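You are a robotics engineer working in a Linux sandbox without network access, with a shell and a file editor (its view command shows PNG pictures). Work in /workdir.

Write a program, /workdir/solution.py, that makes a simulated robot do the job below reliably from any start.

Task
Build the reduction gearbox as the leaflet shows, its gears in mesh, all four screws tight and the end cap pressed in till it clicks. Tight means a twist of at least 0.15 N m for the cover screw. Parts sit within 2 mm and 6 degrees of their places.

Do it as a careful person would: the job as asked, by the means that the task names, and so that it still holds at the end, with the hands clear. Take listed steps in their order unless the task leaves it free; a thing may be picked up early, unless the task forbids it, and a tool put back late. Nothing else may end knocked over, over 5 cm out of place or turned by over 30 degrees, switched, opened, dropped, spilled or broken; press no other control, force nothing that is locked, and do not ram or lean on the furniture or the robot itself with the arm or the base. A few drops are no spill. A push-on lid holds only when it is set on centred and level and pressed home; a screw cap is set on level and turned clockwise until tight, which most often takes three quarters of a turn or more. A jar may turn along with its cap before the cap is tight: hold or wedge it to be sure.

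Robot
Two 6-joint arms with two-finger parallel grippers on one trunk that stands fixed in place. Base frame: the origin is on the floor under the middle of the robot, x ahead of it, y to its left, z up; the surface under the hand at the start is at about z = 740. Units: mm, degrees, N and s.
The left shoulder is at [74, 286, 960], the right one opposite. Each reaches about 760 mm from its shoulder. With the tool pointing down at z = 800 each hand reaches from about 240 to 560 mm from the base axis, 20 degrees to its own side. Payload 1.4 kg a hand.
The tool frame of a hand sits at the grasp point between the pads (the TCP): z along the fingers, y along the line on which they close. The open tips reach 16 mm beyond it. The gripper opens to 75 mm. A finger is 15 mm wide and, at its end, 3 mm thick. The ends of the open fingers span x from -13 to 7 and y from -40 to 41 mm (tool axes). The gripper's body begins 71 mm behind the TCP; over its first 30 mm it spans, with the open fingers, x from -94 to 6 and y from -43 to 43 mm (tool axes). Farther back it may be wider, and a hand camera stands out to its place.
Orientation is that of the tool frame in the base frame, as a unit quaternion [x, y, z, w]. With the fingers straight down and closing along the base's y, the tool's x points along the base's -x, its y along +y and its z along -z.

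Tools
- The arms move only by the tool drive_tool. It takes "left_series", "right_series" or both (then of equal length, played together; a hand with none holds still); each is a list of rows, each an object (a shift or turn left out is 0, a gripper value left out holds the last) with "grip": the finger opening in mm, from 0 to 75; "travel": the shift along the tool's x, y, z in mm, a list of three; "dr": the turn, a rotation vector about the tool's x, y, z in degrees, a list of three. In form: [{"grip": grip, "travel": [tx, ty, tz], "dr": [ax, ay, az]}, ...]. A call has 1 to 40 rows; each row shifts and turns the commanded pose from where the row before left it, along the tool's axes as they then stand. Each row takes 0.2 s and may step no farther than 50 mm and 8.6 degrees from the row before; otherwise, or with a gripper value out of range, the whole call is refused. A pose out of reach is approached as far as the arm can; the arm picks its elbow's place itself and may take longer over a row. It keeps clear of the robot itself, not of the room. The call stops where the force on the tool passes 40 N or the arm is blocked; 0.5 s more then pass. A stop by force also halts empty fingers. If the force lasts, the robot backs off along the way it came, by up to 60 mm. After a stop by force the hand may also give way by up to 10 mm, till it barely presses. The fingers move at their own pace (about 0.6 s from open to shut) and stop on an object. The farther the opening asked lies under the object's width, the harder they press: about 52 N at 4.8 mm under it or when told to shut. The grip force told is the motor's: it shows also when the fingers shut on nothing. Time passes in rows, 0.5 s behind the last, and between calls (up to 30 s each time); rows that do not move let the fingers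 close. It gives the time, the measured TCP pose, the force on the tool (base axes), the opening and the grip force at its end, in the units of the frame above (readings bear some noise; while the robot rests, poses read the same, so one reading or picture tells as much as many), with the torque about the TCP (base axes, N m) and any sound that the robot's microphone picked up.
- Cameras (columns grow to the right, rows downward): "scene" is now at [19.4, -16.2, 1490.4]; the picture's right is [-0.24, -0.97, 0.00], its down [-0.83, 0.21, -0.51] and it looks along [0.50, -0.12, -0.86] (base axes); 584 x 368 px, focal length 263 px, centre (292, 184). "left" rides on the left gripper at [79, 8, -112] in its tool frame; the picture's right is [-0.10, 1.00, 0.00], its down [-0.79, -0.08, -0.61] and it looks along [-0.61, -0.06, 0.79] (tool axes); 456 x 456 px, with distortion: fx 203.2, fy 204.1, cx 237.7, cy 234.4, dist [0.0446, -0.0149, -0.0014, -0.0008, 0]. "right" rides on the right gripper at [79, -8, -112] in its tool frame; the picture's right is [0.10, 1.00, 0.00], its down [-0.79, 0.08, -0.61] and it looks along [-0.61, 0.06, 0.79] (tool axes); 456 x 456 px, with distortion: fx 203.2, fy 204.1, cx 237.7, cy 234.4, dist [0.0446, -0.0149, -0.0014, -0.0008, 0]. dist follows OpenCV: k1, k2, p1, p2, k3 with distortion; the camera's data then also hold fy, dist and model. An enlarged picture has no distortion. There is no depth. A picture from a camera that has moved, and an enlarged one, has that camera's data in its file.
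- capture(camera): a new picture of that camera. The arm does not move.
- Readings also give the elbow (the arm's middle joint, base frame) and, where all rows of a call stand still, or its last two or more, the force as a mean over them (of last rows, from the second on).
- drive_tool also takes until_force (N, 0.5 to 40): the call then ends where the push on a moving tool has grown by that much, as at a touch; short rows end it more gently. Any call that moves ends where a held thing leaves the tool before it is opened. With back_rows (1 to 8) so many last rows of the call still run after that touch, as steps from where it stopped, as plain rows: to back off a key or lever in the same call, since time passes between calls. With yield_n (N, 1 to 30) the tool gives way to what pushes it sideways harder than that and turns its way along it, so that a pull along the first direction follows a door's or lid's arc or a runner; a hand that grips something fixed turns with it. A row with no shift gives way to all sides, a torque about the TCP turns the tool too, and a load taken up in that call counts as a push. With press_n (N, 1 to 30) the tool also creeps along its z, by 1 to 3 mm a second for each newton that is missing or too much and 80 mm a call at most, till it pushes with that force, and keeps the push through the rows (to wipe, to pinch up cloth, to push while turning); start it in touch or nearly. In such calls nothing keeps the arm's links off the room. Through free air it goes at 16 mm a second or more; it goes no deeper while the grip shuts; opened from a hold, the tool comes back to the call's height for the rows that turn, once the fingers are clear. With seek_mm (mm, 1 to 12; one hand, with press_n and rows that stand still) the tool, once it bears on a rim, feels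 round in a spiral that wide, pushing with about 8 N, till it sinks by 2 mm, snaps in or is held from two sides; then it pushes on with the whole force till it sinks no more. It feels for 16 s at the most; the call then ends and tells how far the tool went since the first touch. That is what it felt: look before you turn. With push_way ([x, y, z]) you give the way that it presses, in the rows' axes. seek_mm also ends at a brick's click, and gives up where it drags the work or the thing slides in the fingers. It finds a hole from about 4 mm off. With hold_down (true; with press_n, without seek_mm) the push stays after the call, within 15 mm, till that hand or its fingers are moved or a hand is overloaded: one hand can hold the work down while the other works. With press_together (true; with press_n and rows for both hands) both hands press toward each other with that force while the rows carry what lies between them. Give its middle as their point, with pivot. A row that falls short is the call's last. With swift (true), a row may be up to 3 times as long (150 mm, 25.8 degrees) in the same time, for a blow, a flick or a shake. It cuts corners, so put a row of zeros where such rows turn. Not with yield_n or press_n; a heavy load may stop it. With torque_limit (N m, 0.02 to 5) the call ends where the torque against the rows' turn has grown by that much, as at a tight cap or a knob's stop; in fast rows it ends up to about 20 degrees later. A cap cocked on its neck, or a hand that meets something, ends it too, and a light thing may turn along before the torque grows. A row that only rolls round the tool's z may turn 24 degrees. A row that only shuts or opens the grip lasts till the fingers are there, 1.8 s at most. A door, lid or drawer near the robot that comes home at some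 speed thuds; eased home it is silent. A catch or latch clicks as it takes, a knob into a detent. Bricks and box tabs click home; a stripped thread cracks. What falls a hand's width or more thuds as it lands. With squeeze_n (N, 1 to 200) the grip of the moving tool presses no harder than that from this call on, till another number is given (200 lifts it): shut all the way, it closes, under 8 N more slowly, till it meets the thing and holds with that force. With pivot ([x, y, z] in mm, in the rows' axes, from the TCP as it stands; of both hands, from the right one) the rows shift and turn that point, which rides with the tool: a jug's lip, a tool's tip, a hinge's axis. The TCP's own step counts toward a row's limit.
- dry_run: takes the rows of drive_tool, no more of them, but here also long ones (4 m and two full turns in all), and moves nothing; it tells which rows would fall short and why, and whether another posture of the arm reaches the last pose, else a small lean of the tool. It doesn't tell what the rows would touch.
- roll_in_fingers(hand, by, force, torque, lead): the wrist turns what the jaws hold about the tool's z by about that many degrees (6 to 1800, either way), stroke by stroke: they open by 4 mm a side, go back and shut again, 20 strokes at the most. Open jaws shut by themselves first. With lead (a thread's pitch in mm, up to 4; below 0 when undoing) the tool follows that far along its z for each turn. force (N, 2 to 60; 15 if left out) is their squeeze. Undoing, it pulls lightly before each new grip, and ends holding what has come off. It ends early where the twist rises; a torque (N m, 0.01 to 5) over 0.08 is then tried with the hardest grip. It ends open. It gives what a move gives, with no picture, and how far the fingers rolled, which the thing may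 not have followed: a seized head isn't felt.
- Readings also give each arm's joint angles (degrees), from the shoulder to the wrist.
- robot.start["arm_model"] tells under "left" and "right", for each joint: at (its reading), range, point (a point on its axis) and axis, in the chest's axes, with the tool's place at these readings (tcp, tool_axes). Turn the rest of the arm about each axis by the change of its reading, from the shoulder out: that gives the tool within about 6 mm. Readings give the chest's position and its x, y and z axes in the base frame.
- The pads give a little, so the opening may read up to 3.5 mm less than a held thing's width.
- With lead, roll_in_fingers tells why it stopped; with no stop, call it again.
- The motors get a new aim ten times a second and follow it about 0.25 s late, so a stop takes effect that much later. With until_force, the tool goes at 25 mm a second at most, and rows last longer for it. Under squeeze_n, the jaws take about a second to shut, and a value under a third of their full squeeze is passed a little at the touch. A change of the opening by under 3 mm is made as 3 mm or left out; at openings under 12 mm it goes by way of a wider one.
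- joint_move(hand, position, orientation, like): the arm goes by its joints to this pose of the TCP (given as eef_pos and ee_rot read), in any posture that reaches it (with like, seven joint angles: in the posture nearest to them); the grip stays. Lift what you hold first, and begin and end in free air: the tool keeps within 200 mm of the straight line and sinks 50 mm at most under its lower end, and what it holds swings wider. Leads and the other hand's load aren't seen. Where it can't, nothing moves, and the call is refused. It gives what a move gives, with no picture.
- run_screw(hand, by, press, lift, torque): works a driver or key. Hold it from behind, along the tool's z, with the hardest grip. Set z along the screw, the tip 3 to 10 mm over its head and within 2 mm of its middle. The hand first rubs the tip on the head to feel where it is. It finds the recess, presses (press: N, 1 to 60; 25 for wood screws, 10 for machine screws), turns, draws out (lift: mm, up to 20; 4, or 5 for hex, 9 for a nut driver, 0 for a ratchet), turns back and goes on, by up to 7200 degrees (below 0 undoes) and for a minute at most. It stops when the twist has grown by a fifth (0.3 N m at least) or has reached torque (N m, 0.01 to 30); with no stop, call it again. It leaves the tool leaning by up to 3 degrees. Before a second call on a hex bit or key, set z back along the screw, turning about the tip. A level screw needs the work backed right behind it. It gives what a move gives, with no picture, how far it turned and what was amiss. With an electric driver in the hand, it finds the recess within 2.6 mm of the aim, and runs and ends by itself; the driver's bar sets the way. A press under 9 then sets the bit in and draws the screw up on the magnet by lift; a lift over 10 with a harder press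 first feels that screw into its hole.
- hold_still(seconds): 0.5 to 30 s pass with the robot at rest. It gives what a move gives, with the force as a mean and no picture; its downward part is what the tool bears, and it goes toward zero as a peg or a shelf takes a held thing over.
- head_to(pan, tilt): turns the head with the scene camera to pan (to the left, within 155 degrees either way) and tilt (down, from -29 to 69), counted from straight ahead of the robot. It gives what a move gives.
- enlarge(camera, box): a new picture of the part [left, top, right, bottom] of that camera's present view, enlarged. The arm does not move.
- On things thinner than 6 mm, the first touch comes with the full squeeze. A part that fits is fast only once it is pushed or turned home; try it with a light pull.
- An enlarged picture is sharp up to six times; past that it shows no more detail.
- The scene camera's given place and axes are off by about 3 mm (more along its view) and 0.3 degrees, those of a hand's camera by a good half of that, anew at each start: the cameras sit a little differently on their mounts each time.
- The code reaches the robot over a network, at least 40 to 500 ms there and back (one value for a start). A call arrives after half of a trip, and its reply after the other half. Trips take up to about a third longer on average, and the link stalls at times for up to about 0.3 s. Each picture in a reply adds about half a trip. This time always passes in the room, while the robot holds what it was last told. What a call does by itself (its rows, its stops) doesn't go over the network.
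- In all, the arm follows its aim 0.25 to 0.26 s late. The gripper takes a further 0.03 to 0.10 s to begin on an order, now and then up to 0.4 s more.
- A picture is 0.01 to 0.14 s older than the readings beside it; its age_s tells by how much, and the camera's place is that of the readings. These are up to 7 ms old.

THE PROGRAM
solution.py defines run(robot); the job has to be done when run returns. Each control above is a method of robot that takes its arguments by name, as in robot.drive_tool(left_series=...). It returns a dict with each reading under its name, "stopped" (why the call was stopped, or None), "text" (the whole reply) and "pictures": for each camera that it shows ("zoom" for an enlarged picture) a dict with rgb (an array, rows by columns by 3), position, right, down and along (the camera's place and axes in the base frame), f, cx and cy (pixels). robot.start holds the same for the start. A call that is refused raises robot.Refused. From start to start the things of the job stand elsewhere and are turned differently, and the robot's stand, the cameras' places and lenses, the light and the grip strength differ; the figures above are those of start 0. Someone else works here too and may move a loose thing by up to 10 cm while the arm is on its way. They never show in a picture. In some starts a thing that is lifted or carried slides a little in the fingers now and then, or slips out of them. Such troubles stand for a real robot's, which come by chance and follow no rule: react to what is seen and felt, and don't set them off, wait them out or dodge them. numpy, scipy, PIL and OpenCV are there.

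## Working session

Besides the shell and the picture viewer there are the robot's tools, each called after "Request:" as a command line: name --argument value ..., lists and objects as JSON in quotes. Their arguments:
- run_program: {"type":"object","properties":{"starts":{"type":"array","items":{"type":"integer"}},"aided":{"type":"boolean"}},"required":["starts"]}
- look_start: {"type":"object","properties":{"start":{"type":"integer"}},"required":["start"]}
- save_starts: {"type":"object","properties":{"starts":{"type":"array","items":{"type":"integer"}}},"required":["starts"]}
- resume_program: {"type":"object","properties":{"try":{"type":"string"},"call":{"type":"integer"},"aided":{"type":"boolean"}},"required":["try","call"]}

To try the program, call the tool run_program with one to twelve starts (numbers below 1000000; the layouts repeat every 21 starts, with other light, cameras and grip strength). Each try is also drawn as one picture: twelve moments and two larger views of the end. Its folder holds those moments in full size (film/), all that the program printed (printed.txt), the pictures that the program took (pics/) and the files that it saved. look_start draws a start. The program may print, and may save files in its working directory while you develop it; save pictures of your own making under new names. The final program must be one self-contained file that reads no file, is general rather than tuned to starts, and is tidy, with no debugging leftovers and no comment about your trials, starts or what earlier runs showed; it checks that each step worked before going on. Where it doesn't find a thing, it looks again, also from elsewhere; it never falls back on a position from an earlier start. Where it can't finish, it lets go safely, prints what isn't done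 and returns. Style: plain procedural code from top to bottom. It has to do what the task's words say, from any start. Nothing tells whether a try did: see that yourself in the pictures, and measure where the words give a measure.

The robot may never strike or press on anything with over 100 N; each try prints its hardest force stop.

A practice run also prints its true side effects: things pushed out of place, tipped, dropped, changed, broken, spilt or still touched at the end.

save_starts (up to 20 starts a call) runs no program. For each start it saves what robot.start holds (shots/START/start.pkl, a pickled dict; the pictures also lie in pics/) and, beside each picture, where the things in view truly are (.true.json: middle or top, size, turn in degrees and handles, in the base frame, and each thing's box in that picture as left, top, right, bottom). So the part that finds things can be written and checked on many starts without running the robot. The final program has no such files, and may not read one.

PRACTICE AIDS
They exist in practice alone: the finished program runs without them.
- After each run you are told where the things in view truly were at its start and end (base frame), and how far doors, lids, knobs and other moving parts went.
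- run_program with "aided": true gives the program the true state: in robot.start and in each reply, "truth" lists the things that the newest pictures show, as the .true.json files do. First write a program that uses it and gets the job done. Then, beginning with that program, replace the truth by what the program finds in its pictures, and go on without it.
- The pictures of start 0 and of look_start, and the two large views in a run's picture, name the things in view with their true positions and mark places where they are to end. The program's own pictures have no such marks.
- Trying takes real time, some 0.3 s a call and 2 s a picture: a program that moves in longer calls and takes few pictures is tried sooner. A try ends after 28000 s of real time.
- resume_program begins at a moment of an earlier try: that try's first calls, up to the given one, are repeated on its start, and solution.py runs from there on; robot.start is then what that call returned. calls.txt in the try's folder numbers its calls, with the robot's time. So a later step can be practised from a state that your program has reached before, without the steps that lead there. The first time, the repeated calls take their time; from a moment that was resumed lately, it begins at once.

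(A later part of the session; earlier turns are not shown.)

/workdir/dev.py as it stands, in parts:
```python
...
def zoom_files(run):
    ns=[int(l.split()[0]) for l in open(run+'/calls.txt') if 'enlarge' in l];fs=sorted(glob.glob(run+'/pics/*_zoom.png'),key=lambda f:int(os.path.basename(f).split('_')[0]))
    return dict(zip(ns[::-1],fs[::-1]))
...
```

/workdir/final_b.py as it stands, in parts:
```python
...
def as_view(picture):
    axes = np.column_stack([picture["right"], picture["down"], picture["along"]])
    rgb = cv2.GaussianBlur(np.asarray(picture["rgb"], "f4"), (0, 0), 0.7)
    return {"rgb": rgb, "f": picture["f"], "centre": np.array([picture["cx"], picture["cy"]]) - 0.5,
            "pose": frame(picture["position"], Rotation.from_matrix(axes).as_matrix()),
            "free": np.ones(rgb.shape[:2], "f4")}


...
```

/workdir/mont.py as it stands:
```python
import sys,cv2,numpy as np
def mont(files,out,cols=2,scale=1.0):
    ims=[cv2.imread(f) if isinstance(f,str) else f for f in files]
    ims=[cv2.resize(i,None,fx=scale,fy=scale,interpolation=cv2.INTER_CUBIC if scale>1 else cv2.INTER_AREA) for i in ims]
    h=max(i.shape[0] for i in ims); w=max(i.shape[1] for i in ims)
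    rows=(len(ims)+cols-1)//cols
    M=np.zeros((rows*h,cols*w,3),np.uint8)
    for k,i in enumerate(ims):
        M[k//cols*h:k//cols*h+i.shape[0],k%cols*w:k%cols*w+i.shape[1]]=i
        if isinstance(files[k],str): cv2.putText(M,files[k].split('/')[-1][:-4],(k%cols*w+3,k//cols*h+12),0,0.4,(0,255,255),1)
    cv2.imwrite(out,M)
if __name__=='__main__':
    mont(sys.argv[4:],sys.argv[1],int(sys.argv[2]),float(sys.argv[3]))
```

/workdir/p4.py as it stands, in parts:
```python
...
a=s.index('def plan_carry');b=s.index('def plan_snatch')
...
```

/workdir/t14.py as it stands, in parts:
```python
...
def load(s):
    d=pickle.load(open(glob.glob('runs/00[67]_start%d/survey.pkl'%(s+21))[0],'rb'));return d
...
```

Request:
run_program --starts '[206,207,208,209,210,211,212,213,214,215,216,217]'

```text
start 206: the program ran to its end; ended at 3036 s after 1567 calls; force stops 0; side effects: none; picture: runs/063_start206/film.png
truly, at the start (base frame, mm): gearbox housing middle [524.0, -184.0, 769.0], turned -92.0 degrees; sealed bearing middle [356.0, 99.0, 744.0], turned -62.0 degrees; sealed bearing middle [420.0, -117.0, 744.0], turned 22.0 degrees; sealed bearing middle [409.0, 26.0, 744.0], turned 116.0 degrees; sealed bearing middle [383.0, 159.0, 744.0], turned -158.0 degrees; sealed bearing middle [709.0, 149.0, 744.0], turned 16.0 degrees; sealed bearing middle [341.0, -77.0, 744.0], turned -25.0 degrees; output shaft middle [532.0, -3.0, 779.0], turned 68.0 degrees; cluster gear shaft middle [670.0, -62.0, 768.0], turned 3.0 degrees; input pinion shaft middle [426.0, 244.0, 780.0], turned -47.0 degrees; gearbox cover middle [649.0, -220.0, 749.0], turned 96.0 degrees; end cap middle [345.0, -310.0, 746.0], turned -175.0 degrees; cover screw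 middle [355.0, -181.0, 745.0], turned -70.0 degrees; cover screw middle [430.0, -262.0, 745.0], turned 82.0 degrees; cover screw middle [375.0, -550.0, 745.0], turned -50.0 degrees; red hex key middle [490.0, -490.0, 796.0], turned -90.0 degrees
truly, at the end (base frame, mm): gearbox housing middle [452.0, -113.0, 769.0], turned -63.0 degrees; sealed bearing middle [432.0, -73.0, 751.0], turned -82.0 degrees; sealed bearing middle [453.0, -114.0, 751.0], turned 97.0 degrees; sealed bearing middle [473.0, -154.0, 800.0], turned 155.0 degrees; sealed bearing middle [432.0, -73.0, 800.0], turned -31.0 degrees; output shaft middle [432.0, -73.0, 788.0], turned 80.0 degrees; cluster gear shaft middle [453.0, -114.0, 776.0], turned -48.0 degrees; input pinion shaft middle [473.0, -154.0, 788.0], turned -67.0 degrees; gearbox cover middle [452.0, -113.0, 799.0], turned 117.0 degrees; end cap middle [452.0, -113.0, 810.0], turned -146.0 degrees

start 207: the program ran to its end; ended at 1829 s after 857 calls; force stops 0; side effects: none; picture: runs/063_start207/film.png
truly, at the start (base frame, mm): gearbox housing middle [359.0, -50.0, 769.0], turned 128.0 degrees; sealed bearing middle [465.0, 222.0, 744.0], turned -69.0 degrees; sealed bearing middle [299.0, 315.0, 744.0], turned -117.0 degrees; sealed bearing middle [295.0, 384.0, 744.0], turned -148.0 degrees; sealed bearing middle [378.0, 386.0, 744.0], turned 60.0 degrees; sealed bearing middle [384.0, 148.0, 744.0], turned 145.0 degrees; sealed bearing middle [642.0, 399.0, 744.0], turned 16.0 degrees; output shaft middle [381.0, 244.0, 780.0], turned -155.0 degrees; cluster gear shaft middle [634.0, 268.0, 768.0], turned -78.0 degrees; input pinion shaft middle [445.0, 470.0, 780.0], turned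 155.0 degrees; gearbox cover middle [611.0, -375.0, 749.0], turned 95.0 degrees; end cap middle [526.0, -17.0, 746.0], turned -105.0 degrees; cover screw middle [530.0, -82.0, 745.0], turned -116.0 degrees; cover screw middle [471.0, -219.0, 745.0], turned -135.0 degrees; cover screw middle [350.0, -272.0, 756.0], turned -90.0 degrees; cover screw middle [594.0, -236.0, 745.0], turned 118.0 degrees
truly, at the end (base frame, mm): gearbox housing middle [359.0, -50.0, 769.0], turned 128.0 degrees; sealed bearing middle [359.0, -49.0, 751.0], turned -107.0 degrees; sealed bearing middle [332.0, -14.0, 751.0], turned -172.0 degrees; sealed bearing middle [359.0, -49.0, 800.0], turned 128.0 degrees; sealed bearing middle [387.0, -85.0, 800.0], turned -13.0 degrees; sealed bearing middle [387.0, -85.0, 751.0], turned 121.0 degrees; sealed bearing middle [332.0, -14.0, 800.0], turned -54.0 degrees; output shaft middle [332.0, -14.0, 788.0], turned 162.0 degrees; cluster gear shaft middle [359.0, -49.0, 776.0], turned -115.0 degrees; input pinion shaft middle [387.0, -85.0, 788.0], turned 87.0 degrees; gearbox cover middle [359.0, -49.0, 799.0], turned -52.0 degrees; end cap middle [359.0, -49.0, 810.0], turned -99.0 degrees; cover screw middle [436.0, -91.0, 794.0], turned 29.0 degrees; cover screw middle [338.0, 35.0, 794.0], turned -159.0 degrees; cover screw middle [282.0, -8.0, 794.0], turned 74.0 degrees; red hex key middle [440.0, -340.0, 796.0], turned -90.0 degrees

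start 208: the program ran to its end; ended at 2616 s after 1125 calls; force stops 0; side effects: none; picture: runs/063_start208/film.png
truly, at the start (base frame, mm): gearbox housing middle [537.0, -139.0, 769.0], turned 94.0 degrees; sealed bearing middle [473.0, 314.0, 744.0], turned -135.0 degrees; sealed bearing middle [608.0, 17.0, 744.0], turned -164.0 degrees; sealed bearing middle [389.0, -22.0, 744.0], turned -91.0 degrees; sealed bearing middle [528.0, 198.0, 744.0], turned 171.0 degrees; sealed bearing middle [366.0, 164.0, 744.0], turned -166.0 degrees; sealed bearing middle [674.0, 372.0, 744.0], turned 16.0 degrees; output shaft middle [736.0, 236.0, 780.0], turned 82.0 degrees; cluster gear shaft middle [425.0, 86.0, 768.0], turned 151.0 degrees; input pinion shaft middle [409.0, 298.0, 780.0], turned 29.0 degrees; gearbox cover middle [635.0, -365.0, 749.0], turned -101.0 degrees; end cap middle [364.0, -131.0, 746.0], turned 46.0 degrees; cover screw middle [425.0, -162.0, 745.0], turned 117.0 degrees; cover screw middle [336.0, -296.0, 745.0], turned 164.0 degrees; cover screw middle [464.0, -318.0, 745.0], turned -81.0 degrees; cover screw middle [367.0, -482.0, 745.0], turned -123.0 degrees
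truly, at the end (base frame, mm): gearbox housing middle [477.0, -51.0, 769.0], turned 94.0 degrees; sealed bearing middle [477.0, -51.0, 800.0], turned 176.0 degrees; sealed bearing middle [479.0, -96.0, 800.0], turned -174.0 degrees; sealed bearing middle [479.0, -96.0, 751.0], turned -59.0 degrees; sealed bearing middle [474.0, -6.0, 751.0], turned 143.0 degrees; sealed bearing middle [477.0, -51.0, 751.0], turned -161.0 degrees; sealed bearing middle [474.0, -6.0, 800.0], turned -27.0 degrees; output shaft middle [479.0, -96.0, 788.0], turned 38.0 degrees; cluster gear shaft middle [477.0, -51.0, 776.0], turned 89.0 degrees; input pinion shaft middle [474.0, -6.0, 788.0], turned -2.0 degrees; gearbox cover middle [477.0, -51.0, 799.0], turned 94.0 degrees; end cap middle [477.0, -51.0, 810.0], turned 47.0 degrees; cover screw middle [437.0, 27.0, 794.0], turned -175.0 degrees; cover screw middle [507.0, 31.0, 794.0], turned 175.0 degrees; cover screw middle [517.0, -128.0, 794.0], turned -127.0 degrees; red hex key middle [490.0, -390.0, 796.0], turned -90.0 degrees

start 209: the program ran to its end; ended at 1448 s after 746 calls; force stops 0; side effects: none; picture: runs/063_start209/film.png
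truly, at the start (base frame, mm): gearbox housing middle [379.0, -152.0, 769.0], turned -111.0 degrees; sealed bearing middle [348.0, 111.0, 744.0], turned 156.0 degrees; sealed bearing middle [671.0, 73.0, 744.0], turned -46.0 degrees; sealed bearing middle [433.0, 93.0, 744.0], turned 163.0 degrees; sealed bearing middle [459.0, 337.0, 744.0], turned 17.0 degrees; sealed bearing middle [502.0, -36.0, 744.0], turned -141.0 degrees; sealed bearing middle [409.0, 15.0, 744.0], turned -36.0 degrees; output shaft middle [359.0, 251.0, 780.0], turned 112.0 degrees; cluster gear shaft middle [507.0, 136.0, 768.0], turned -79.0 degrees; input pinion shaft middle [561.0, -77.0, 780.0], turned -50.0 degrees; gearbox cover middle [602.0, -384.0, 749.0], turned -72.0 degrees; end cap middle [514.0, -166.0, 746.0], turned 15.0 degrees; cover screw middle [643.0, -224.0, 745.0], turned -96.0 degrees; cover screw middle [439.0, -390.0, 745.0], turned -100.0 degrees; cover screw middle [400.0, -372.0, 756.0], turned -90.0 degrees; cover screw middle [356.0, -460.0, 745.0], turned 179.0 degrees
truly, at the end (base frame, mm): gearbox housing middle [379.0, -152.0, 769.0], turned -111.0 degrees; sealed bearing middle [362.0, -194.0, 800.0], turned 121.0 degrees; sealed bearing middle [395.0, -110.0, 751.0], turned 138.0 degrees; sealed bearing middle [395.0, -110.0, 800.0], turned -34.0 degrees; sealed bearing middle [363.0, -194.0, 751.0], turned -148.0 degrees; sealed bearing middle [379.0, -152.0, 751.0], turned -27.0 degrees; output shaft middle [395.0, -110.0, 788.0], turned 63.0 degrees; cluster gear shaft middle [379.0, -152.0, 776.0], turned -97.0 degrees; input pinion shaft middle [362.0, -194.0, 788.0], turned -64.0 degrees; gearbox cover middle [379.0, -152.0, 799.0],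 turned -111.0 degrees; end cap middle [379.0, -152.0, 810.0], turned 24.0 degrees; cover screw middle [440.0, -90.0, 794.0], turned -102.0 degrees; red hex key middle [490.0, -440.0, 796.0], turned -90.0 degrees

start 210: the program ran to its end; ended at 1873 s after 823 calls; force stops 0; side effects: none; picture: runs/063_start210/film.png
truly, at the start (base frame, mm): gearbox housing middle [469.0, -63.0, 769.0], turned 88.0 degrees; sealed bearing middle [578.0, -189.0, 744.0], turned 119.0 degrees; sealed bearing middle [444.0, 195.0, 744.0], turned 5.0 degrees; sealed bearing middle [559.0, 20.0, 744.0], turned 156.0 degrees; sealed bearing middle [667.0, 161.0, 744.0], turned 147.0 degrees; sealed bearing middle [376.0, -101.0, 744.0], turned -180.0 degrees; sealed bearing middle [343.0, 103.0, 744.0], turned -141.0 degrees; output shaft middle [454.0, 106.0, 780.0], turned 137.0 degrees; cluster gear shaft middle [637.0, -114.0, 768.0], turned 160.0 degrees; input pinion shaft middle [340.0, 192.0, 780.0], turned -163.0 degrees; gearbox cover middle [607.0, -382.0, 749.0], turned 105.0 degrees; end cap middle [376.0, -244.0, 746.0], turned -134.0 degrees; cover screw middle [461.0, -305.0, 745.0], turned 116.0 degrees; cover screw middle [493.0, -376.0, 745.0], turned 0.0 degrees; cover screw middle [377.0, -423.0, 745.0], turned 1.0 degrees; cover screw middle [591.0, -543.0, 745.0], turned -170.0 degrees
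truly, at the end (base frame, mm): gearbox housing middle [452.0, -55.0, 769.0], turned 100.0 degrees; sealed bearing middle [452.0, -55.0, 800.0], turned -15.0 degrees; sealed bearing middle [452.0, -55.0, 751.0], turned 152.0 degrees; sealed bearing middle [445.0, -11.0, 800.0], turned 126.0 degrees; sealed bearing middle [460.0, -100.0, 751.0], turned 145.0 degrees; sealed bearing middle [460.0, -100.0, 800.0], turned -178.0 degrees; output shaft middle [445.0, -10.0, 788.0], turned -159.0 degrees; cluster gear shaft middle [452.0, -55.0, 776.0], turned 165.0 degrees; input pinion shaft middle [460.0, -100.0, 788.0], turned 160.0 degrees; gearbox cover middle [452.0, -55.0, 799.0], turned -80.0 degrees; end cap middle [452.0, -55.0, 810.0], turned -125.0 degrees; cover screw middle [501.0, -128.0, 794.0], turned -91.0 degrees; cover screw middle [432.0, -140.0, 794.0], turned -124.0 degrees; cover screw middle [404.0, 18.0, 794.0], turned -136.0 degrees; cover screw middle [473.0, 30.0, 794.0], turned 113.0 degrees

start 211: the program ran to its end; ended at 1964 s after 834 calls; force stops 0; side effects: none; picture: runs/063_start211/film.png
truly, at the start (base frame, mm): gearbox housing middle [508.0, 82.0, 769.0], turned -174.0 degrees; sealed bearing middle [603.0, 249.0, 744.0], turned 80.0 degrees; sealed bearing middle [422.0, 367.0, 744.0], turned -84.0 degrees; sealed bearing middle [516.0, 473.0, 744.0], turned 164.0 degrees; sealed bearing middle [386.0, 456.0, 744.0], turned -108.0 degrees; sealed bearing middle [358.0, 30.0, 744.0], turned 119.0 degrees; sealed bearing middle [717.0, 406.0, 744.0], turned 84.0 degrees; output shaft middle [509.0, 219.0, 780.0], turned -52.0 degrees; cluster gear shaft middle [393.0, 277.0, 768.0], turned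 -42.0 degrees; input pinion shaft middle [545.0, 445.0, 783.0], turned -141.0 degrees; gearbox cover middle [571.0, -267.0, 749.0], turned 102.0 degrees; end cap middle [539.0, -51.0, 746.0], turned 22.0 degrees; cover screw middle [318.0, -56.0, 745.0], turned 84.0 degrees; cover screw middle [350.0, -178.0, 756.0], turned -90.0 degrees; cover screw middle [350.0, -222.0, 756.0], turned -90.0 degrees; cover screw middle [292.0, -214.0, 745.0], turned -104.0 degrees
truly, at the end (base frame, mm): gearbox housing middle [423.0, 97.0, 769.0], turned 157.0 degrees; sealed bearing middle [424.0, 97.0, 751.0], turned -16.0 degrees; sealed bearing middle [465.0, 79.0, 751.0], turned -122.0 degrees; sealed bearing middle [424.0, 97.0, 800.0], turned 125.0 degrees; sealed bearing middle [382.0, 115.0, 800.0], turned -162.0 degrees; sealed bearing middle [382.0, 115.0, 751.0], turned -175.0 degrees; sealed bearing middle [465.0, 79.0, 800.0], turned 53.0 degrees; output shaft middle [382.0, 115.0, 788.0], turned -58.0 degrees; cluster gear shaft middle [424.0, 97.0, 776.0], turned -63.0 degrees; input pinion shaft middle [465.0, 79.0, 788.0], turned -179.0 degrees; gearbox cover middle [423.0, 97.0, 799.0], turned 157.0 degrees; end cap middle [423.0, 97.0, 810.0], turned 40.0 degrees; cover screw middle [364.0, 160.0, 794.0], turned 62.0 degrees; cover screw middle [336.0, 96.0, 794.0], turned -86.0 degrees

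start 212: the program ran to its end; ended at 1614 s after 786 calls; force stops 0; side effects: none; picture: runs/063_start212/film.png
truly, at the start (base frame, mm): gearbox housing middle [499.0, 4.0, 769.0], turned -90.0 degrees; sealed bearing middle [356.0, -37.0, 744.0], turned -177.0 degrees; sealed bearing middle [471.0, 348.0, 744.0], turned 59.0 degrees; sealed bearing middle [603.0, 122.0, 744.0], turned -168.0 degrees; sealed bearing middle [413.0, 320.0, 744.0], turned 167.0 degrees; sealed bearing middle [456.0, 142.0, 744.0], turned -127.0 degrees; sealed bearing middle [388.0, 78.0, 744.0], turned 67.0 degrees; output shaft middle [394.0, 400.0, 780.0], turned 21.0 degrees; cluster gear shaft middle [612.0, -16.0, 768.0], turned -22.0 degrees; input pinion shaft middle [427.0, 246.0, 780.0], turned 84.0 degrees; gearbox cover middle [719.0, -311.0, 749.0], turned -176.0 degrees; end cap middle [470.0, -126.0, 746.0], turned -100.0 degrees; cover screw middle [556.0, -136.0, 745.0], turned -12.0 degrees; cover screw middle [400.0, -228.0, 756.0], turned -90.0 degrees; cover screw middle [400.0, -272.0, 756.0], turned -90.0 degrees; cover screw middle [330.0, -384.0, 745.0], turned -168.0 degrees
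truly, at the end (base frame, mm): gearbox housing middle [499.0, 4.0, 769.0], turned -90.0 degrees; sealed bearing middle [499.0, 49.0, 751.0], turned -161.0 degrees; sealed bearing middle [499.0, 49.0, 800.0], turned 28.0 degrees; sealed bearing middle [499.0, -41.0, 800.0], turned -156.0 degrees; sealed bearing middle [499.0, 4.0, 800.0], turned 137.0 degrees; sealed bearing middle [499.0, 4.0, 751.0], turned -82.0 degrees; sealed bearing middle [499.0, -41.0, 751.0], turned 51.0 degrees; output shaft middle [499.0, 49.0, 788.0], turned -34.0 degrees; cluster gear shaft middle [499.0, 4.0, 776.0], turned -11.0 degrees; input pinion shaft middle [499.0, -41.0, 788.0], turned 70.0 degrees; gearbox cover middle [499.0, 4.0, 799.0], turned -90.0 degrees; end cap middle [499.0, 4.0, 810.0], turned -143.0 degrees; cover screw middle [464.0, -76.0, 794.0], turned -95.0 degrees; cover screw middle [535.0, 84.0, 794.0], turned -70.0 degrees

start 213: the program ran to its end; ended at 1761 s after 716 calls; force stops 0; side effects: none; picture: runs/063_start213/film.png
truly, at the start (base frame, mm): gearbox housing middle [465.0, -74.0, 769.0], turned -94.0 degrees; sealed bearing middle [370.0, -38.0, 744.0], turned -49.0 degrees; sealed bearing middle [420.0, 315.0, 744.0], turned 73.0 degrees; sealed bearing middle [645.0, 58.0, 744.0], turned -135.0 degrees; sealed bearing middle [623.0, 133.0, 744.0], turned -173.0 degrees; sealed bearing middle [601.0, -25.0, 744.0], turned 70.0 degrees; sealed bearing middle [423.0, 124.0, 744.0], turned -90.0 degrees; output shaft middle [334.0, 142.0, 780.0], turned -138.0 degrees; cluster gear shaft middle [457.0, 236.0, 768.0], turned 45.0 degrees; input pinion shaft middle [365.0, 312.0, 780.0], turned 8.0 degrees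; gearbox cover middle [580.0, -307.0, 749.0], turned 110.0 degrees; end cap middle [339.0, -229.0, 746.0], turned -67.0 degrees; cover screw middle [361.0, -111.0, 745.0], turned -76.0 degrees; cover screw middle [304.0, -156.0, 745.0], turned 133.0 degrees; cover screw middle [467.0, -344.0, 745.0], turned -147.0 degrees; cover screw middle [382.0, -514.0, 745.0], turned -2.0 degrees
truly, at the end (base frame, mm): gearbox housing middle [464.0, -74.0, 769.0], turned -94.0 degrees; sealed bearing middle [461.0, -119.0, 751.0], turned 20.0 degrees; sealed bearing middle [468.0, -29.0, 800.0], turned 38.0 degrees; sealed bearing middle [464.0, -74.0, 800.0], turned 177.0 degrees; sealed bearing middle [467.0, -29.0, 751.0], turned -177.0 degrees; sealed bearing middle [461.0, -119.0, 800.0], turned 54.0 degrees; sealed bearing middle [464.0, -74.0, 751.0], turned -77.0 degrees; output shaft middle [467.0, -29.0, 788.0], turned -140.0 degrees; cluster gear shaft middle [464.0, -74.0, 776.0], turned 42.0 degrees; input pinion shaft middle [461.0, -119.0, 788.0], turned -37.0 degrees; gearbox cover middle [464.0, -74.0, 799.0], turned -94.0 degrees; end cap middle [464.0, -74.0, 810.0], turned -115.0 degrees; cover screw middle [493.0, -156.0, 794.0], turned -113.0 degrees; cover screw middle [424.0, -151.0, 794.0], turned 110.0 degrees; cover screw middle [505.0, 4.0, 794.0], turned 110.0 degrees; red hex key middle [440.0, -440.0, 796.0], turned -90.0 degrees

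start 214: the program ran to its end; ended at 1875 s after 811 calls; force stops 0; side effects: none; picture: runs/063_start214/film.png
truly, at the start (base frame, mm): gearbox housing middle [503.0, -191.0, 769.0], turned 61.0 degrees; sealed bearing middle [422.0, -50.0, 744.0], turned -154.0 degrees; sealed bearing middle [445.0, 302.0, 744.0], turned -17.0 degrees; sealed bearing middle [477.0, -2.0, 744.0], turned -77.0 degrees; sealed bearing middle [284.0, -109.0, 744.0], turned 106.0 degrees; sealed bearing middle [363.0, -17.0, 744.0], turned -48.0 degrees; sealed bearing middle [287.0, 157.0, 744.0], turned 0.0 degrees; output shaft middle [504.0, 208.0, 780.0], turned 140.0 degrees; cluster gear shaft middle [381.0, 205.0, 768.0], turned 63.0 degrees; input pinion shaft middle [400.0, 124.0, 780.0], turned 121.0 degrees; gearbox cover middle [571.0, -392.0, 749.0], turned -3.0 degrees; end cap middle [539.0, -1.0, 746.0], turned -127.0 degrees; cover screw middle [387.0, -106.0, 745.0], turned 0.0 degrees; cover screw middle [347.0, -187.0, 745.0], turned 73.0 degrees; cover screw middle [323.0, -379.0, 745.0], turned -79.0 degrees; cover screw middle [444.0, -380.0, 745.0], turned -71.0 degrees
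truly, at the end (base frame, mm): gearbox housing middle [416.0, -149.0, 769.0], turned 15.0 degrees; sealed bearing middle [373.0, -161.0, 751.0], turned 172.0 degrees; sealed bearing middle [460.0, -138.0, 800.0], turned -63.0 degrees; sealed bearing middle [373.0, -161.0, 800.0], turned -76.0 degrees; sealed bearing middle [416.0, -149.0, 751.0], turned 16.0 degrees; sealed bearing middle [460.0, -138.0, 751.0], turned -78.0 degrees; sealed bearing middle [416.0, -149.0, 800.0], turned -47.0 degrees; output shaft middle [373.0, -161.0, 788.0], turned 97.0 degrees; cluster gear shaft middle [416.0, -149.0, 776.0], turned 16.0 degrees; input pinion shaft middle [460.0, -137.0, 788.0], turned 91.0 degrees; gearbox cover middle [416.0, -150.0, 799.0], turned 15.0 degrees; end cap middle [416.0, -150.0, 810.0], turned 180.0 degrees; cover screw middle [503.0, -162.0, 794.0], turned -128.0 degrees; cover screw middle [348.0, -204.0, 794.0], turned -67.0 degrees; cover screw middle [330.0, -137.0, 794.0], turned 68.0 degrees; cover screw middle [484.0, -95.0, 794.0], turned 152.0 degrees

start 215: the program ran to its end; ended at 1952 s after 960 calls; force stops 0; side effects: none; picture: runs/063_start215/film.png
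truly, at the start (base frame, mm): gearbox housing middle [682.0, -65.0, 769.0], turned -43.0 degrees; sealed bearing middle [499.0, 51.0, 744.0], turned -63.0 degrees; sealed bearing middle [412.0, 68.0, 744.0], turned 170.0 degrees; sealed bearing middle [563.0, 217.0, 744.0], turned -121.0 degrees; sealed bearing middle [619.0, 341.0, 744.0], turned 72.0 degrees; sealed bearing middle [783.0, 262.0, 744.0], turned -81.0 degrees; sealed bearing middle [445.0, 220.0, 744.0], turned -6.0 degrees; output shaft middle [763.0, 90.0, 780.0], turned 96.0 degrees; cluster gear shaft middle [517.0, 75.0, 768.0], turned -122.0 degrees; input pinion shaft middle [508.0, 284.0, 780.0], turned -166.0 degrees; gearbox cover middle [688.0, -358.0, 749.0], turned -80.0 degrees; end cap middle [532.0, -14.0, 746.0], turned -160.0 degrees; cover screw middle [550.0, -165.0, 745.0], turned -17.0 degrees; cover screw middle [473.0, -315.0, 746.0], turned 44.0 degrees; cover screw middle [474.0, -365.0, 745.0], turned -112.0 degrees
truly, at the end (base frame, mm): gearbox housing middle [490.0, 14.0, 769.0], turned -87.0 degrees; sealed bearing middle [490.0, 14.0, 751.0], turned -91.0 degrees; sealed bearing middle [492.0, -31.0, 751.0], turned 159.0 degrees; sealed bearing middle [492.0, -31.0, 800.0], turned -149.0 degrees; sealed bearing middle [490.0, 14.0, 800.0], turned 42.0 degrees; sealed bearing middle [488.0, 59.0, 800.0], turned -110.0 degrees; sealed bearing middle [488.0, 59.0, 751.0], turned -18.0 degrees; output shaft middle [488.0, 59.0, 788.0], turned 78.0 degrees; cluster gear shaft middle [491.0, 14.0, 776.0], turned -134.0 degrees; gearbox cover middle [490.0, 14.0, 799.0], turned 93.0 degrees; end cap middle [490.0, 14.0, 810.0], turned -158.0 degrees

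start 216: the program ran to its end; ended at 2101 s after 962 calls; force stops 0; side effects: none; picture: runs/063_start216/film.png
truly, at the start (base frame, mm): gearbox housing middle [528.0, -198.0, 769.0], turned 24.0 degrees; sealed bearing middle [508.0, 418.0, 744.0], turned -126.0 degrees; sealed bearing middle [614.0, 7.0, 744.0], turned -153.0 degrees; sealed bearing middle [413.0, 193.0, 744.0], turned 17.0 degrees; sealed bearing middle [383.0, -41.0, 744.0], turned 47.0 degrees; sealed bearing middle [454.0, 247.0, 744.0], turned -177.0 degrees; sealed bearing middle [325.0, -46.0, 744.0], turned -71.0 degrees; output shaft middle [359.0, 302.0, 780.0], turned 89.0 degrees; cluster gear shaft middle [530.0, 14.0, 768.0], turned 47.0 degrees; input pinion shaft middle [350.0, 138.0, 780.0], turned 48.0 degrees; gearbox cover middle [605.0, -433.0, 749.0], turned -59.0 degrees; end cap middle [340.0, -130.0, 746.0], turned 3.0 degrees; cover screw middle [404.0, 29.0, 745.0], turned 129.0 degrees; cover screw middle [350.0, -278.0, 756.0], turned -90.0 degrees; cover screw middle [350.0, -322.0, 756.0], turned -90.0 degrees; cover screw middle [410.0, -307.0, 745.0], turned -41.0 degrees
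truly, at the end (base frame, mm): gearbox housing middle [447.0, -117.0, 769.0], turned 68.0 degrees; sealed bearing middle [464.0, -75.0, 800.0], turned 166.0 degrees; sealed bearing middle [430.0, -159.0, 800.0], turned -177.0 degrees; sealed bearing middle [464.0, -75.0, 751.0], turned -18.0 degrees; sealed bearing middle [430.0, -159.0, 751.0], turned -20.0 degrees; output shaft middle [464.0, -75.0, 788.0], turned 36.0 degrees; cluster gear shaft middle [447.0, -118.0, 776.0], turned 55.0 degrees; input pinion shaft middle [430.0, -159.0, 788.0], turned 12.0 degrees; gearbox cover middle [447.0, -117.0, 799.0], turned 68.0 degrees; end cap middle [447.0, -117.0, 810.0], turned -64.0 degrees; cover screw middle [445.0, -30.0, 794.0], turned 130.0 degrees; red hex key middle [440.0, -390.0, 796.0], turned -90.0 degrees

start 217: the program ran to its end; ended at 1886 s after 836 calls; force stops 0; side effects: none; picture: runs/063_start217/film.png
truly, at the start (base frame, mm): gearbox housing middle [486.0, -152.0, 769.0], turned -103.0 degrees; sealed bearing middle [370.0, -7.0, 744.0], turned -110.0 degrees; sealed bearing middle [502.0, 108.0, 744.0], turned 61.0 degrees; sealed bearing middle [312.0, 62.0, 744.0], turned -163.0 degrees; sealed bearing middle [332.0, -83.0, 744.0], turned 28.0 degrees; sealed bearing middle [312.0, 237.0, 744.0], turned 97.0 degrees; sealed bearing middle [452.0, 269.0, 744.0], turned 116.0 degrees; output shaft middle [405.0, 86.0, 780.0], turned -178.0 degrees; cluster gear shaft middle [352.0, -96.0, 768.0], turned -64.0 degrees; input pinion shaft middle [584.0, 204.0, 780.0], turned -177.0 degrees; gearbox cover middle [554.0, -372.0, 749.0], turned 102.0 degrees; end cap middle [654.0, -175.0, 746.0],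 turned 133.0 degrees; cover screw middle [443.0, -300.0, 745.0], turned -74.0 degrees; cover screw middle [427.0, -343.0, 745.0], turned 79.0 degrees; cover screw middle [460.0, -419.0, 745.0], turned -43.0 degrees; cover screw middle [506.0, -535.0, 745.0], turned -97.0 degrees
truly, at the end (base frame, mm): gearbox housing middle [469.0, -67.0, 769.0], turned -75.0 degrees; sealed bearing middle [480.0, -111.0, 751.0], turned -83.0 degrees; sealed bearing middle [468.0, -67.0, 751.0], turned 29.0 degrees; sealed bearing middle [480.0, -111.0, 800.0], turned 162.0 degrees; sealed bearing middle [457.0, -23.0, 751.0], turned -31.0 degrees; sealed bearing middle [457.0, -23.0, 800.0], turned 82.0 degrees; sealed bearing middle [468.0, -67.0, 800.0], turned 66.0 degrees; output shaft middle [480.0, -111.0, 788.0], turned -69.0 degrees; cluster gear shaft middle [468.0, -68.0, 776.0], turned -34.0 degrees; gearbox cover middle [468.0, -67.0, 799.0], turned -75.0 degrees; end cap middle [468.0, -67.0, 810.0], turned 132.0 degrees; cover screw middle [523.0, -136.0, 794.0], turned -134.0 degrees; cover screw middle [455.0, -153.0, 794.0], turned 77.0 degrees; cover screw middle [482.0, 19.0, 794.0], turned 142.0 degrees; cover screw middle [415.0, 1.0, 794.0], turned 107.0 degrees; red hex key middle [440.0, -490.0, 796.0], turned -90.0 degrees
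```

```bash
cd /workdir; for d in runs/063_*; do echo $d $(wc -l < $d/calls.txt) $(cat $d/printed.txt); done
```

```text
runs/063_start206 1567
runs/063_start207 857
runs/063_start208 1125
runs/063_start209 746
runs/063_start210 823
runs/063_start211 834
runs/063_start212 786
runs/063_start213 716
runs/063_start214 811
runs/063_start215 960
runs/063_start216 962
runs/063_start217 836
```

```bash
cd /workdir; ls runs/063_start206/film; python - <<'E'
import cv2,glob
print(cv2.imread('runs/063_start206/film.png').shape,[cv2.imread(f).shape for f in sorted(glob.glob('runs/063_start206/film/*'))][-3:])
E
cat > t83.py <<'E'
from dev import *
ims=[]
for s in range(206,218):
    run='/workdir/runs/063_start%d'%s; zf=zoom_files(run); ns=sorted(zf)
    im=cv2.imread(zf[ns[-2]]); im=(255*(im/255.)**.7).astype('u1')
    cv2.putText(im,'%d/%d'%(s,ns[-2]),(4,16),0,.6,(255,255,255),2,cv2.LINE_AA); ims.append(im)
mont(ims,'v/a.png',4,1)
E
python t83.py
```

```text
00_0s.png
01_86s.png
02_136s.png
03_274s.png
04_427s.png
05_673s.png
06_1091s.png
07_1349s.png
08_1666s.png
09_2051s.png
10_2523s.png
11_3036s.png
(1000, 1280, 3) [(400, 640, 3), (400, 640, 3), (400, 640, 3)]
```

View /workdir/v/a.png

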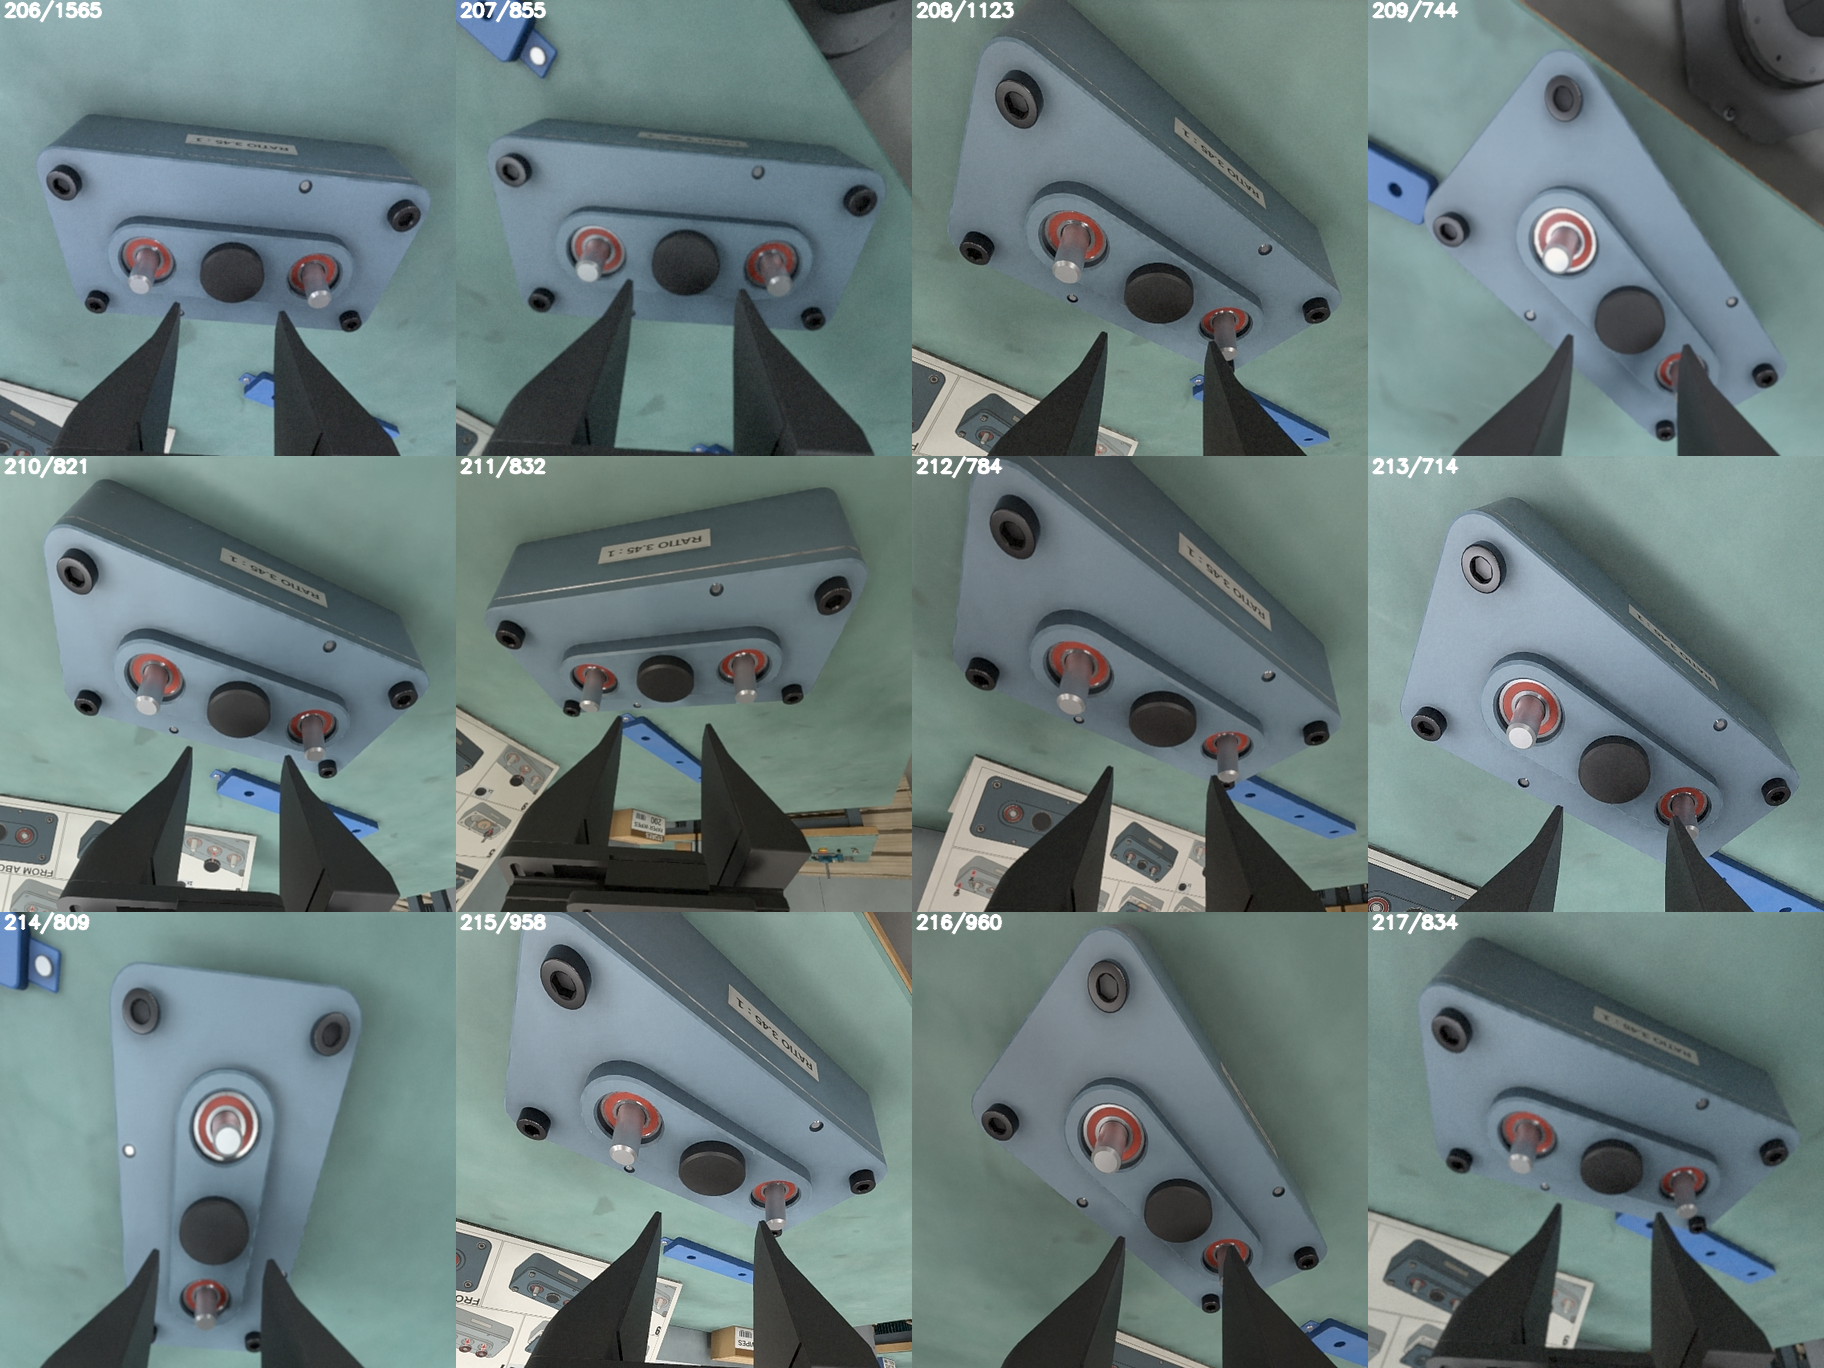

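View /workdir/runs/063_start206/film.png

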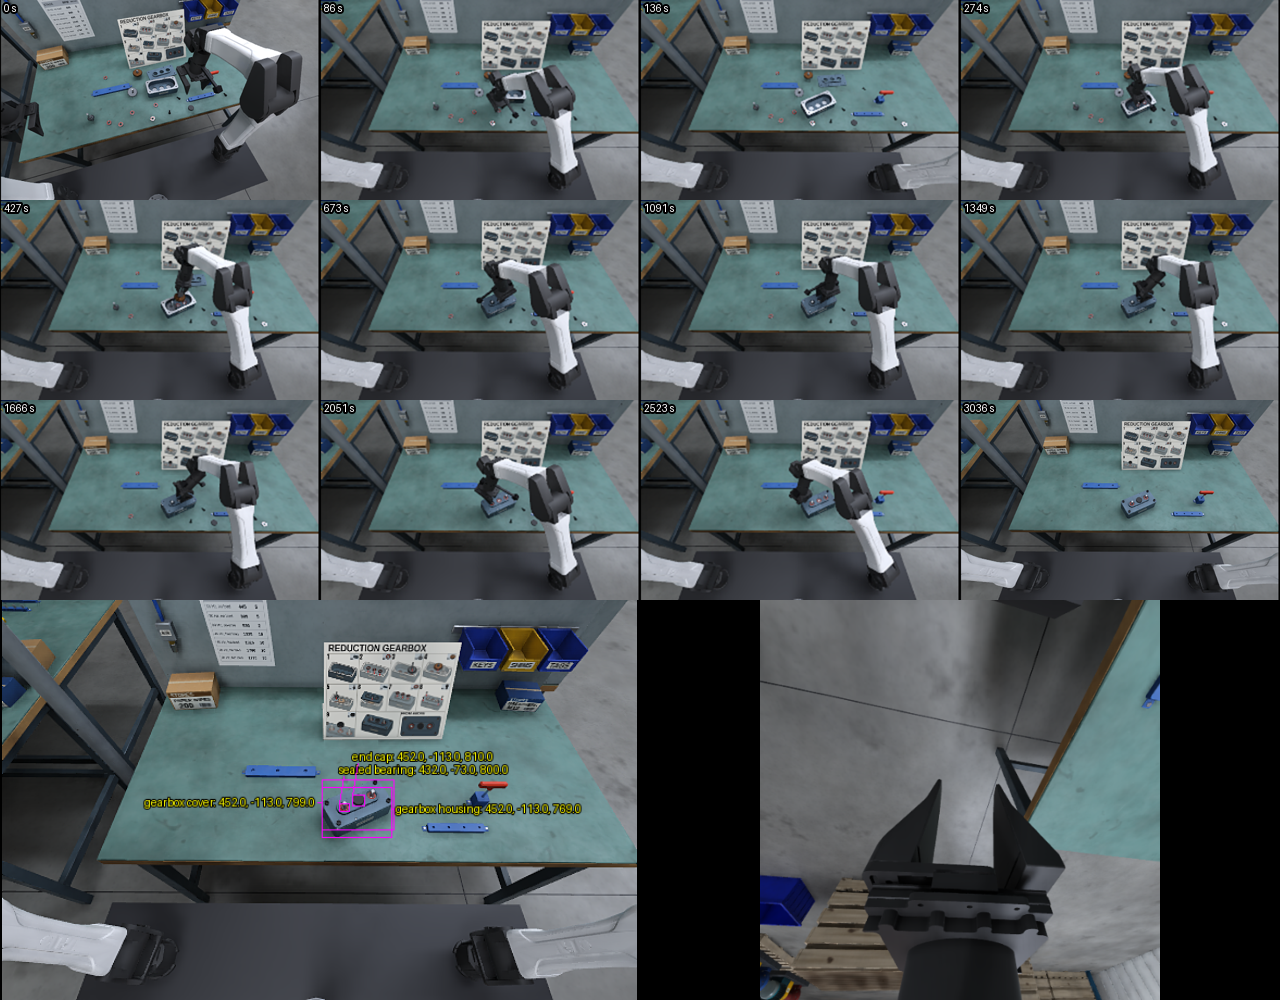

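```bash
cd /workdir; cat > t84.py <<'E'
from dev import *
ims=[]
for s in range(206,218):
    run='/workdir/runs/063_start%d'%s
    im=cv2.imread(sorted(glob.glob(run+'/film/*'))[-1])[130:290,220:540]; im=cv2.resize(im,None,fx=2,fy=2,interpolation=cv2.INTER_CUBIC)
    cv2.putText(im,str(s),(4,16),0,.6,(255,255,255),2,cv2.LINE_AA); ims.append(im)
    calls=[l.split() for l in open(run+'/calls.txt') if l[0].isdigit()]; zf=zoom_files(run)
    head=[n for n in zf if json.load(open(zf[n][:-4]+'.json'))['position'][2]>1300]
    surveys=[n for n in sorted(head) if all(n+k in head for k in range(6)) and n-1 not in head or all(n+k in head for k in range(6)) and n-6 in head and n-7 not in head and n+6 not in head and False]
    print(s,'surveys at',[(n,calls[n-1][1]) for n in surveys],'head_to',[c[0] for c in calls if c[3]=='head_to'])
mont(ims,'v/a.png',3,1)
E
python t84.py
```

```text
206 surveys at [(5, '9.3'), (58, '136.2'), (313, '580.0'), (433, '777.2'), (446, '812.1'), (564, '1015.2'), (690, '1222.8'), (738, '1305.9'), (869, '1539.3'), (901, '1607.0'), (1394, '2616.8'), (1414, '2659.3')] head_to ['1', '55']
207 surveys at [(5, '11.1'), (196, '346.8'), (209, '377.7'), (236, '436.1')] head_to ['1']
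208 surveys at [(5, '11.9'), (56, '147.1'), (369, '786.8'), (527, '1121.3')] head_to ['1', '53']
209 surveys at [(5, '8.6')] head_to ['1']
210 surveys at [(5, '10.6'), (47, '130.4'), (156, '352.4')] head_to ['1', '44']
211 surveys at [(5, '11.3'), (55, '146.1'), (262, '527.6'), (301, '620.3')] head_to ['1', '52']
212 surveys at [(5, '10.8')] head_to ['1']
213 surveys at [(5, '11.5')] head_to ['1']
214 surveys at [(5, '11.1'), (78, '180.5'), (275, '568.7')] head_to ['1', '75']
215 surveys at [(5, '9.4'), (100, '184.1'), (330, '553.4')] head_to ['1', '97']
216 surveys at [(5, '9.3'), (45, '95.5'), (88, '206.1'), (832, '1803.9')] head_to ['1', '42', '85']
217 surveys at [(5, '10.7'), (42, '96.7'), (117, '256.6'), (174, '362.0')] head_to ['1', '39']
```

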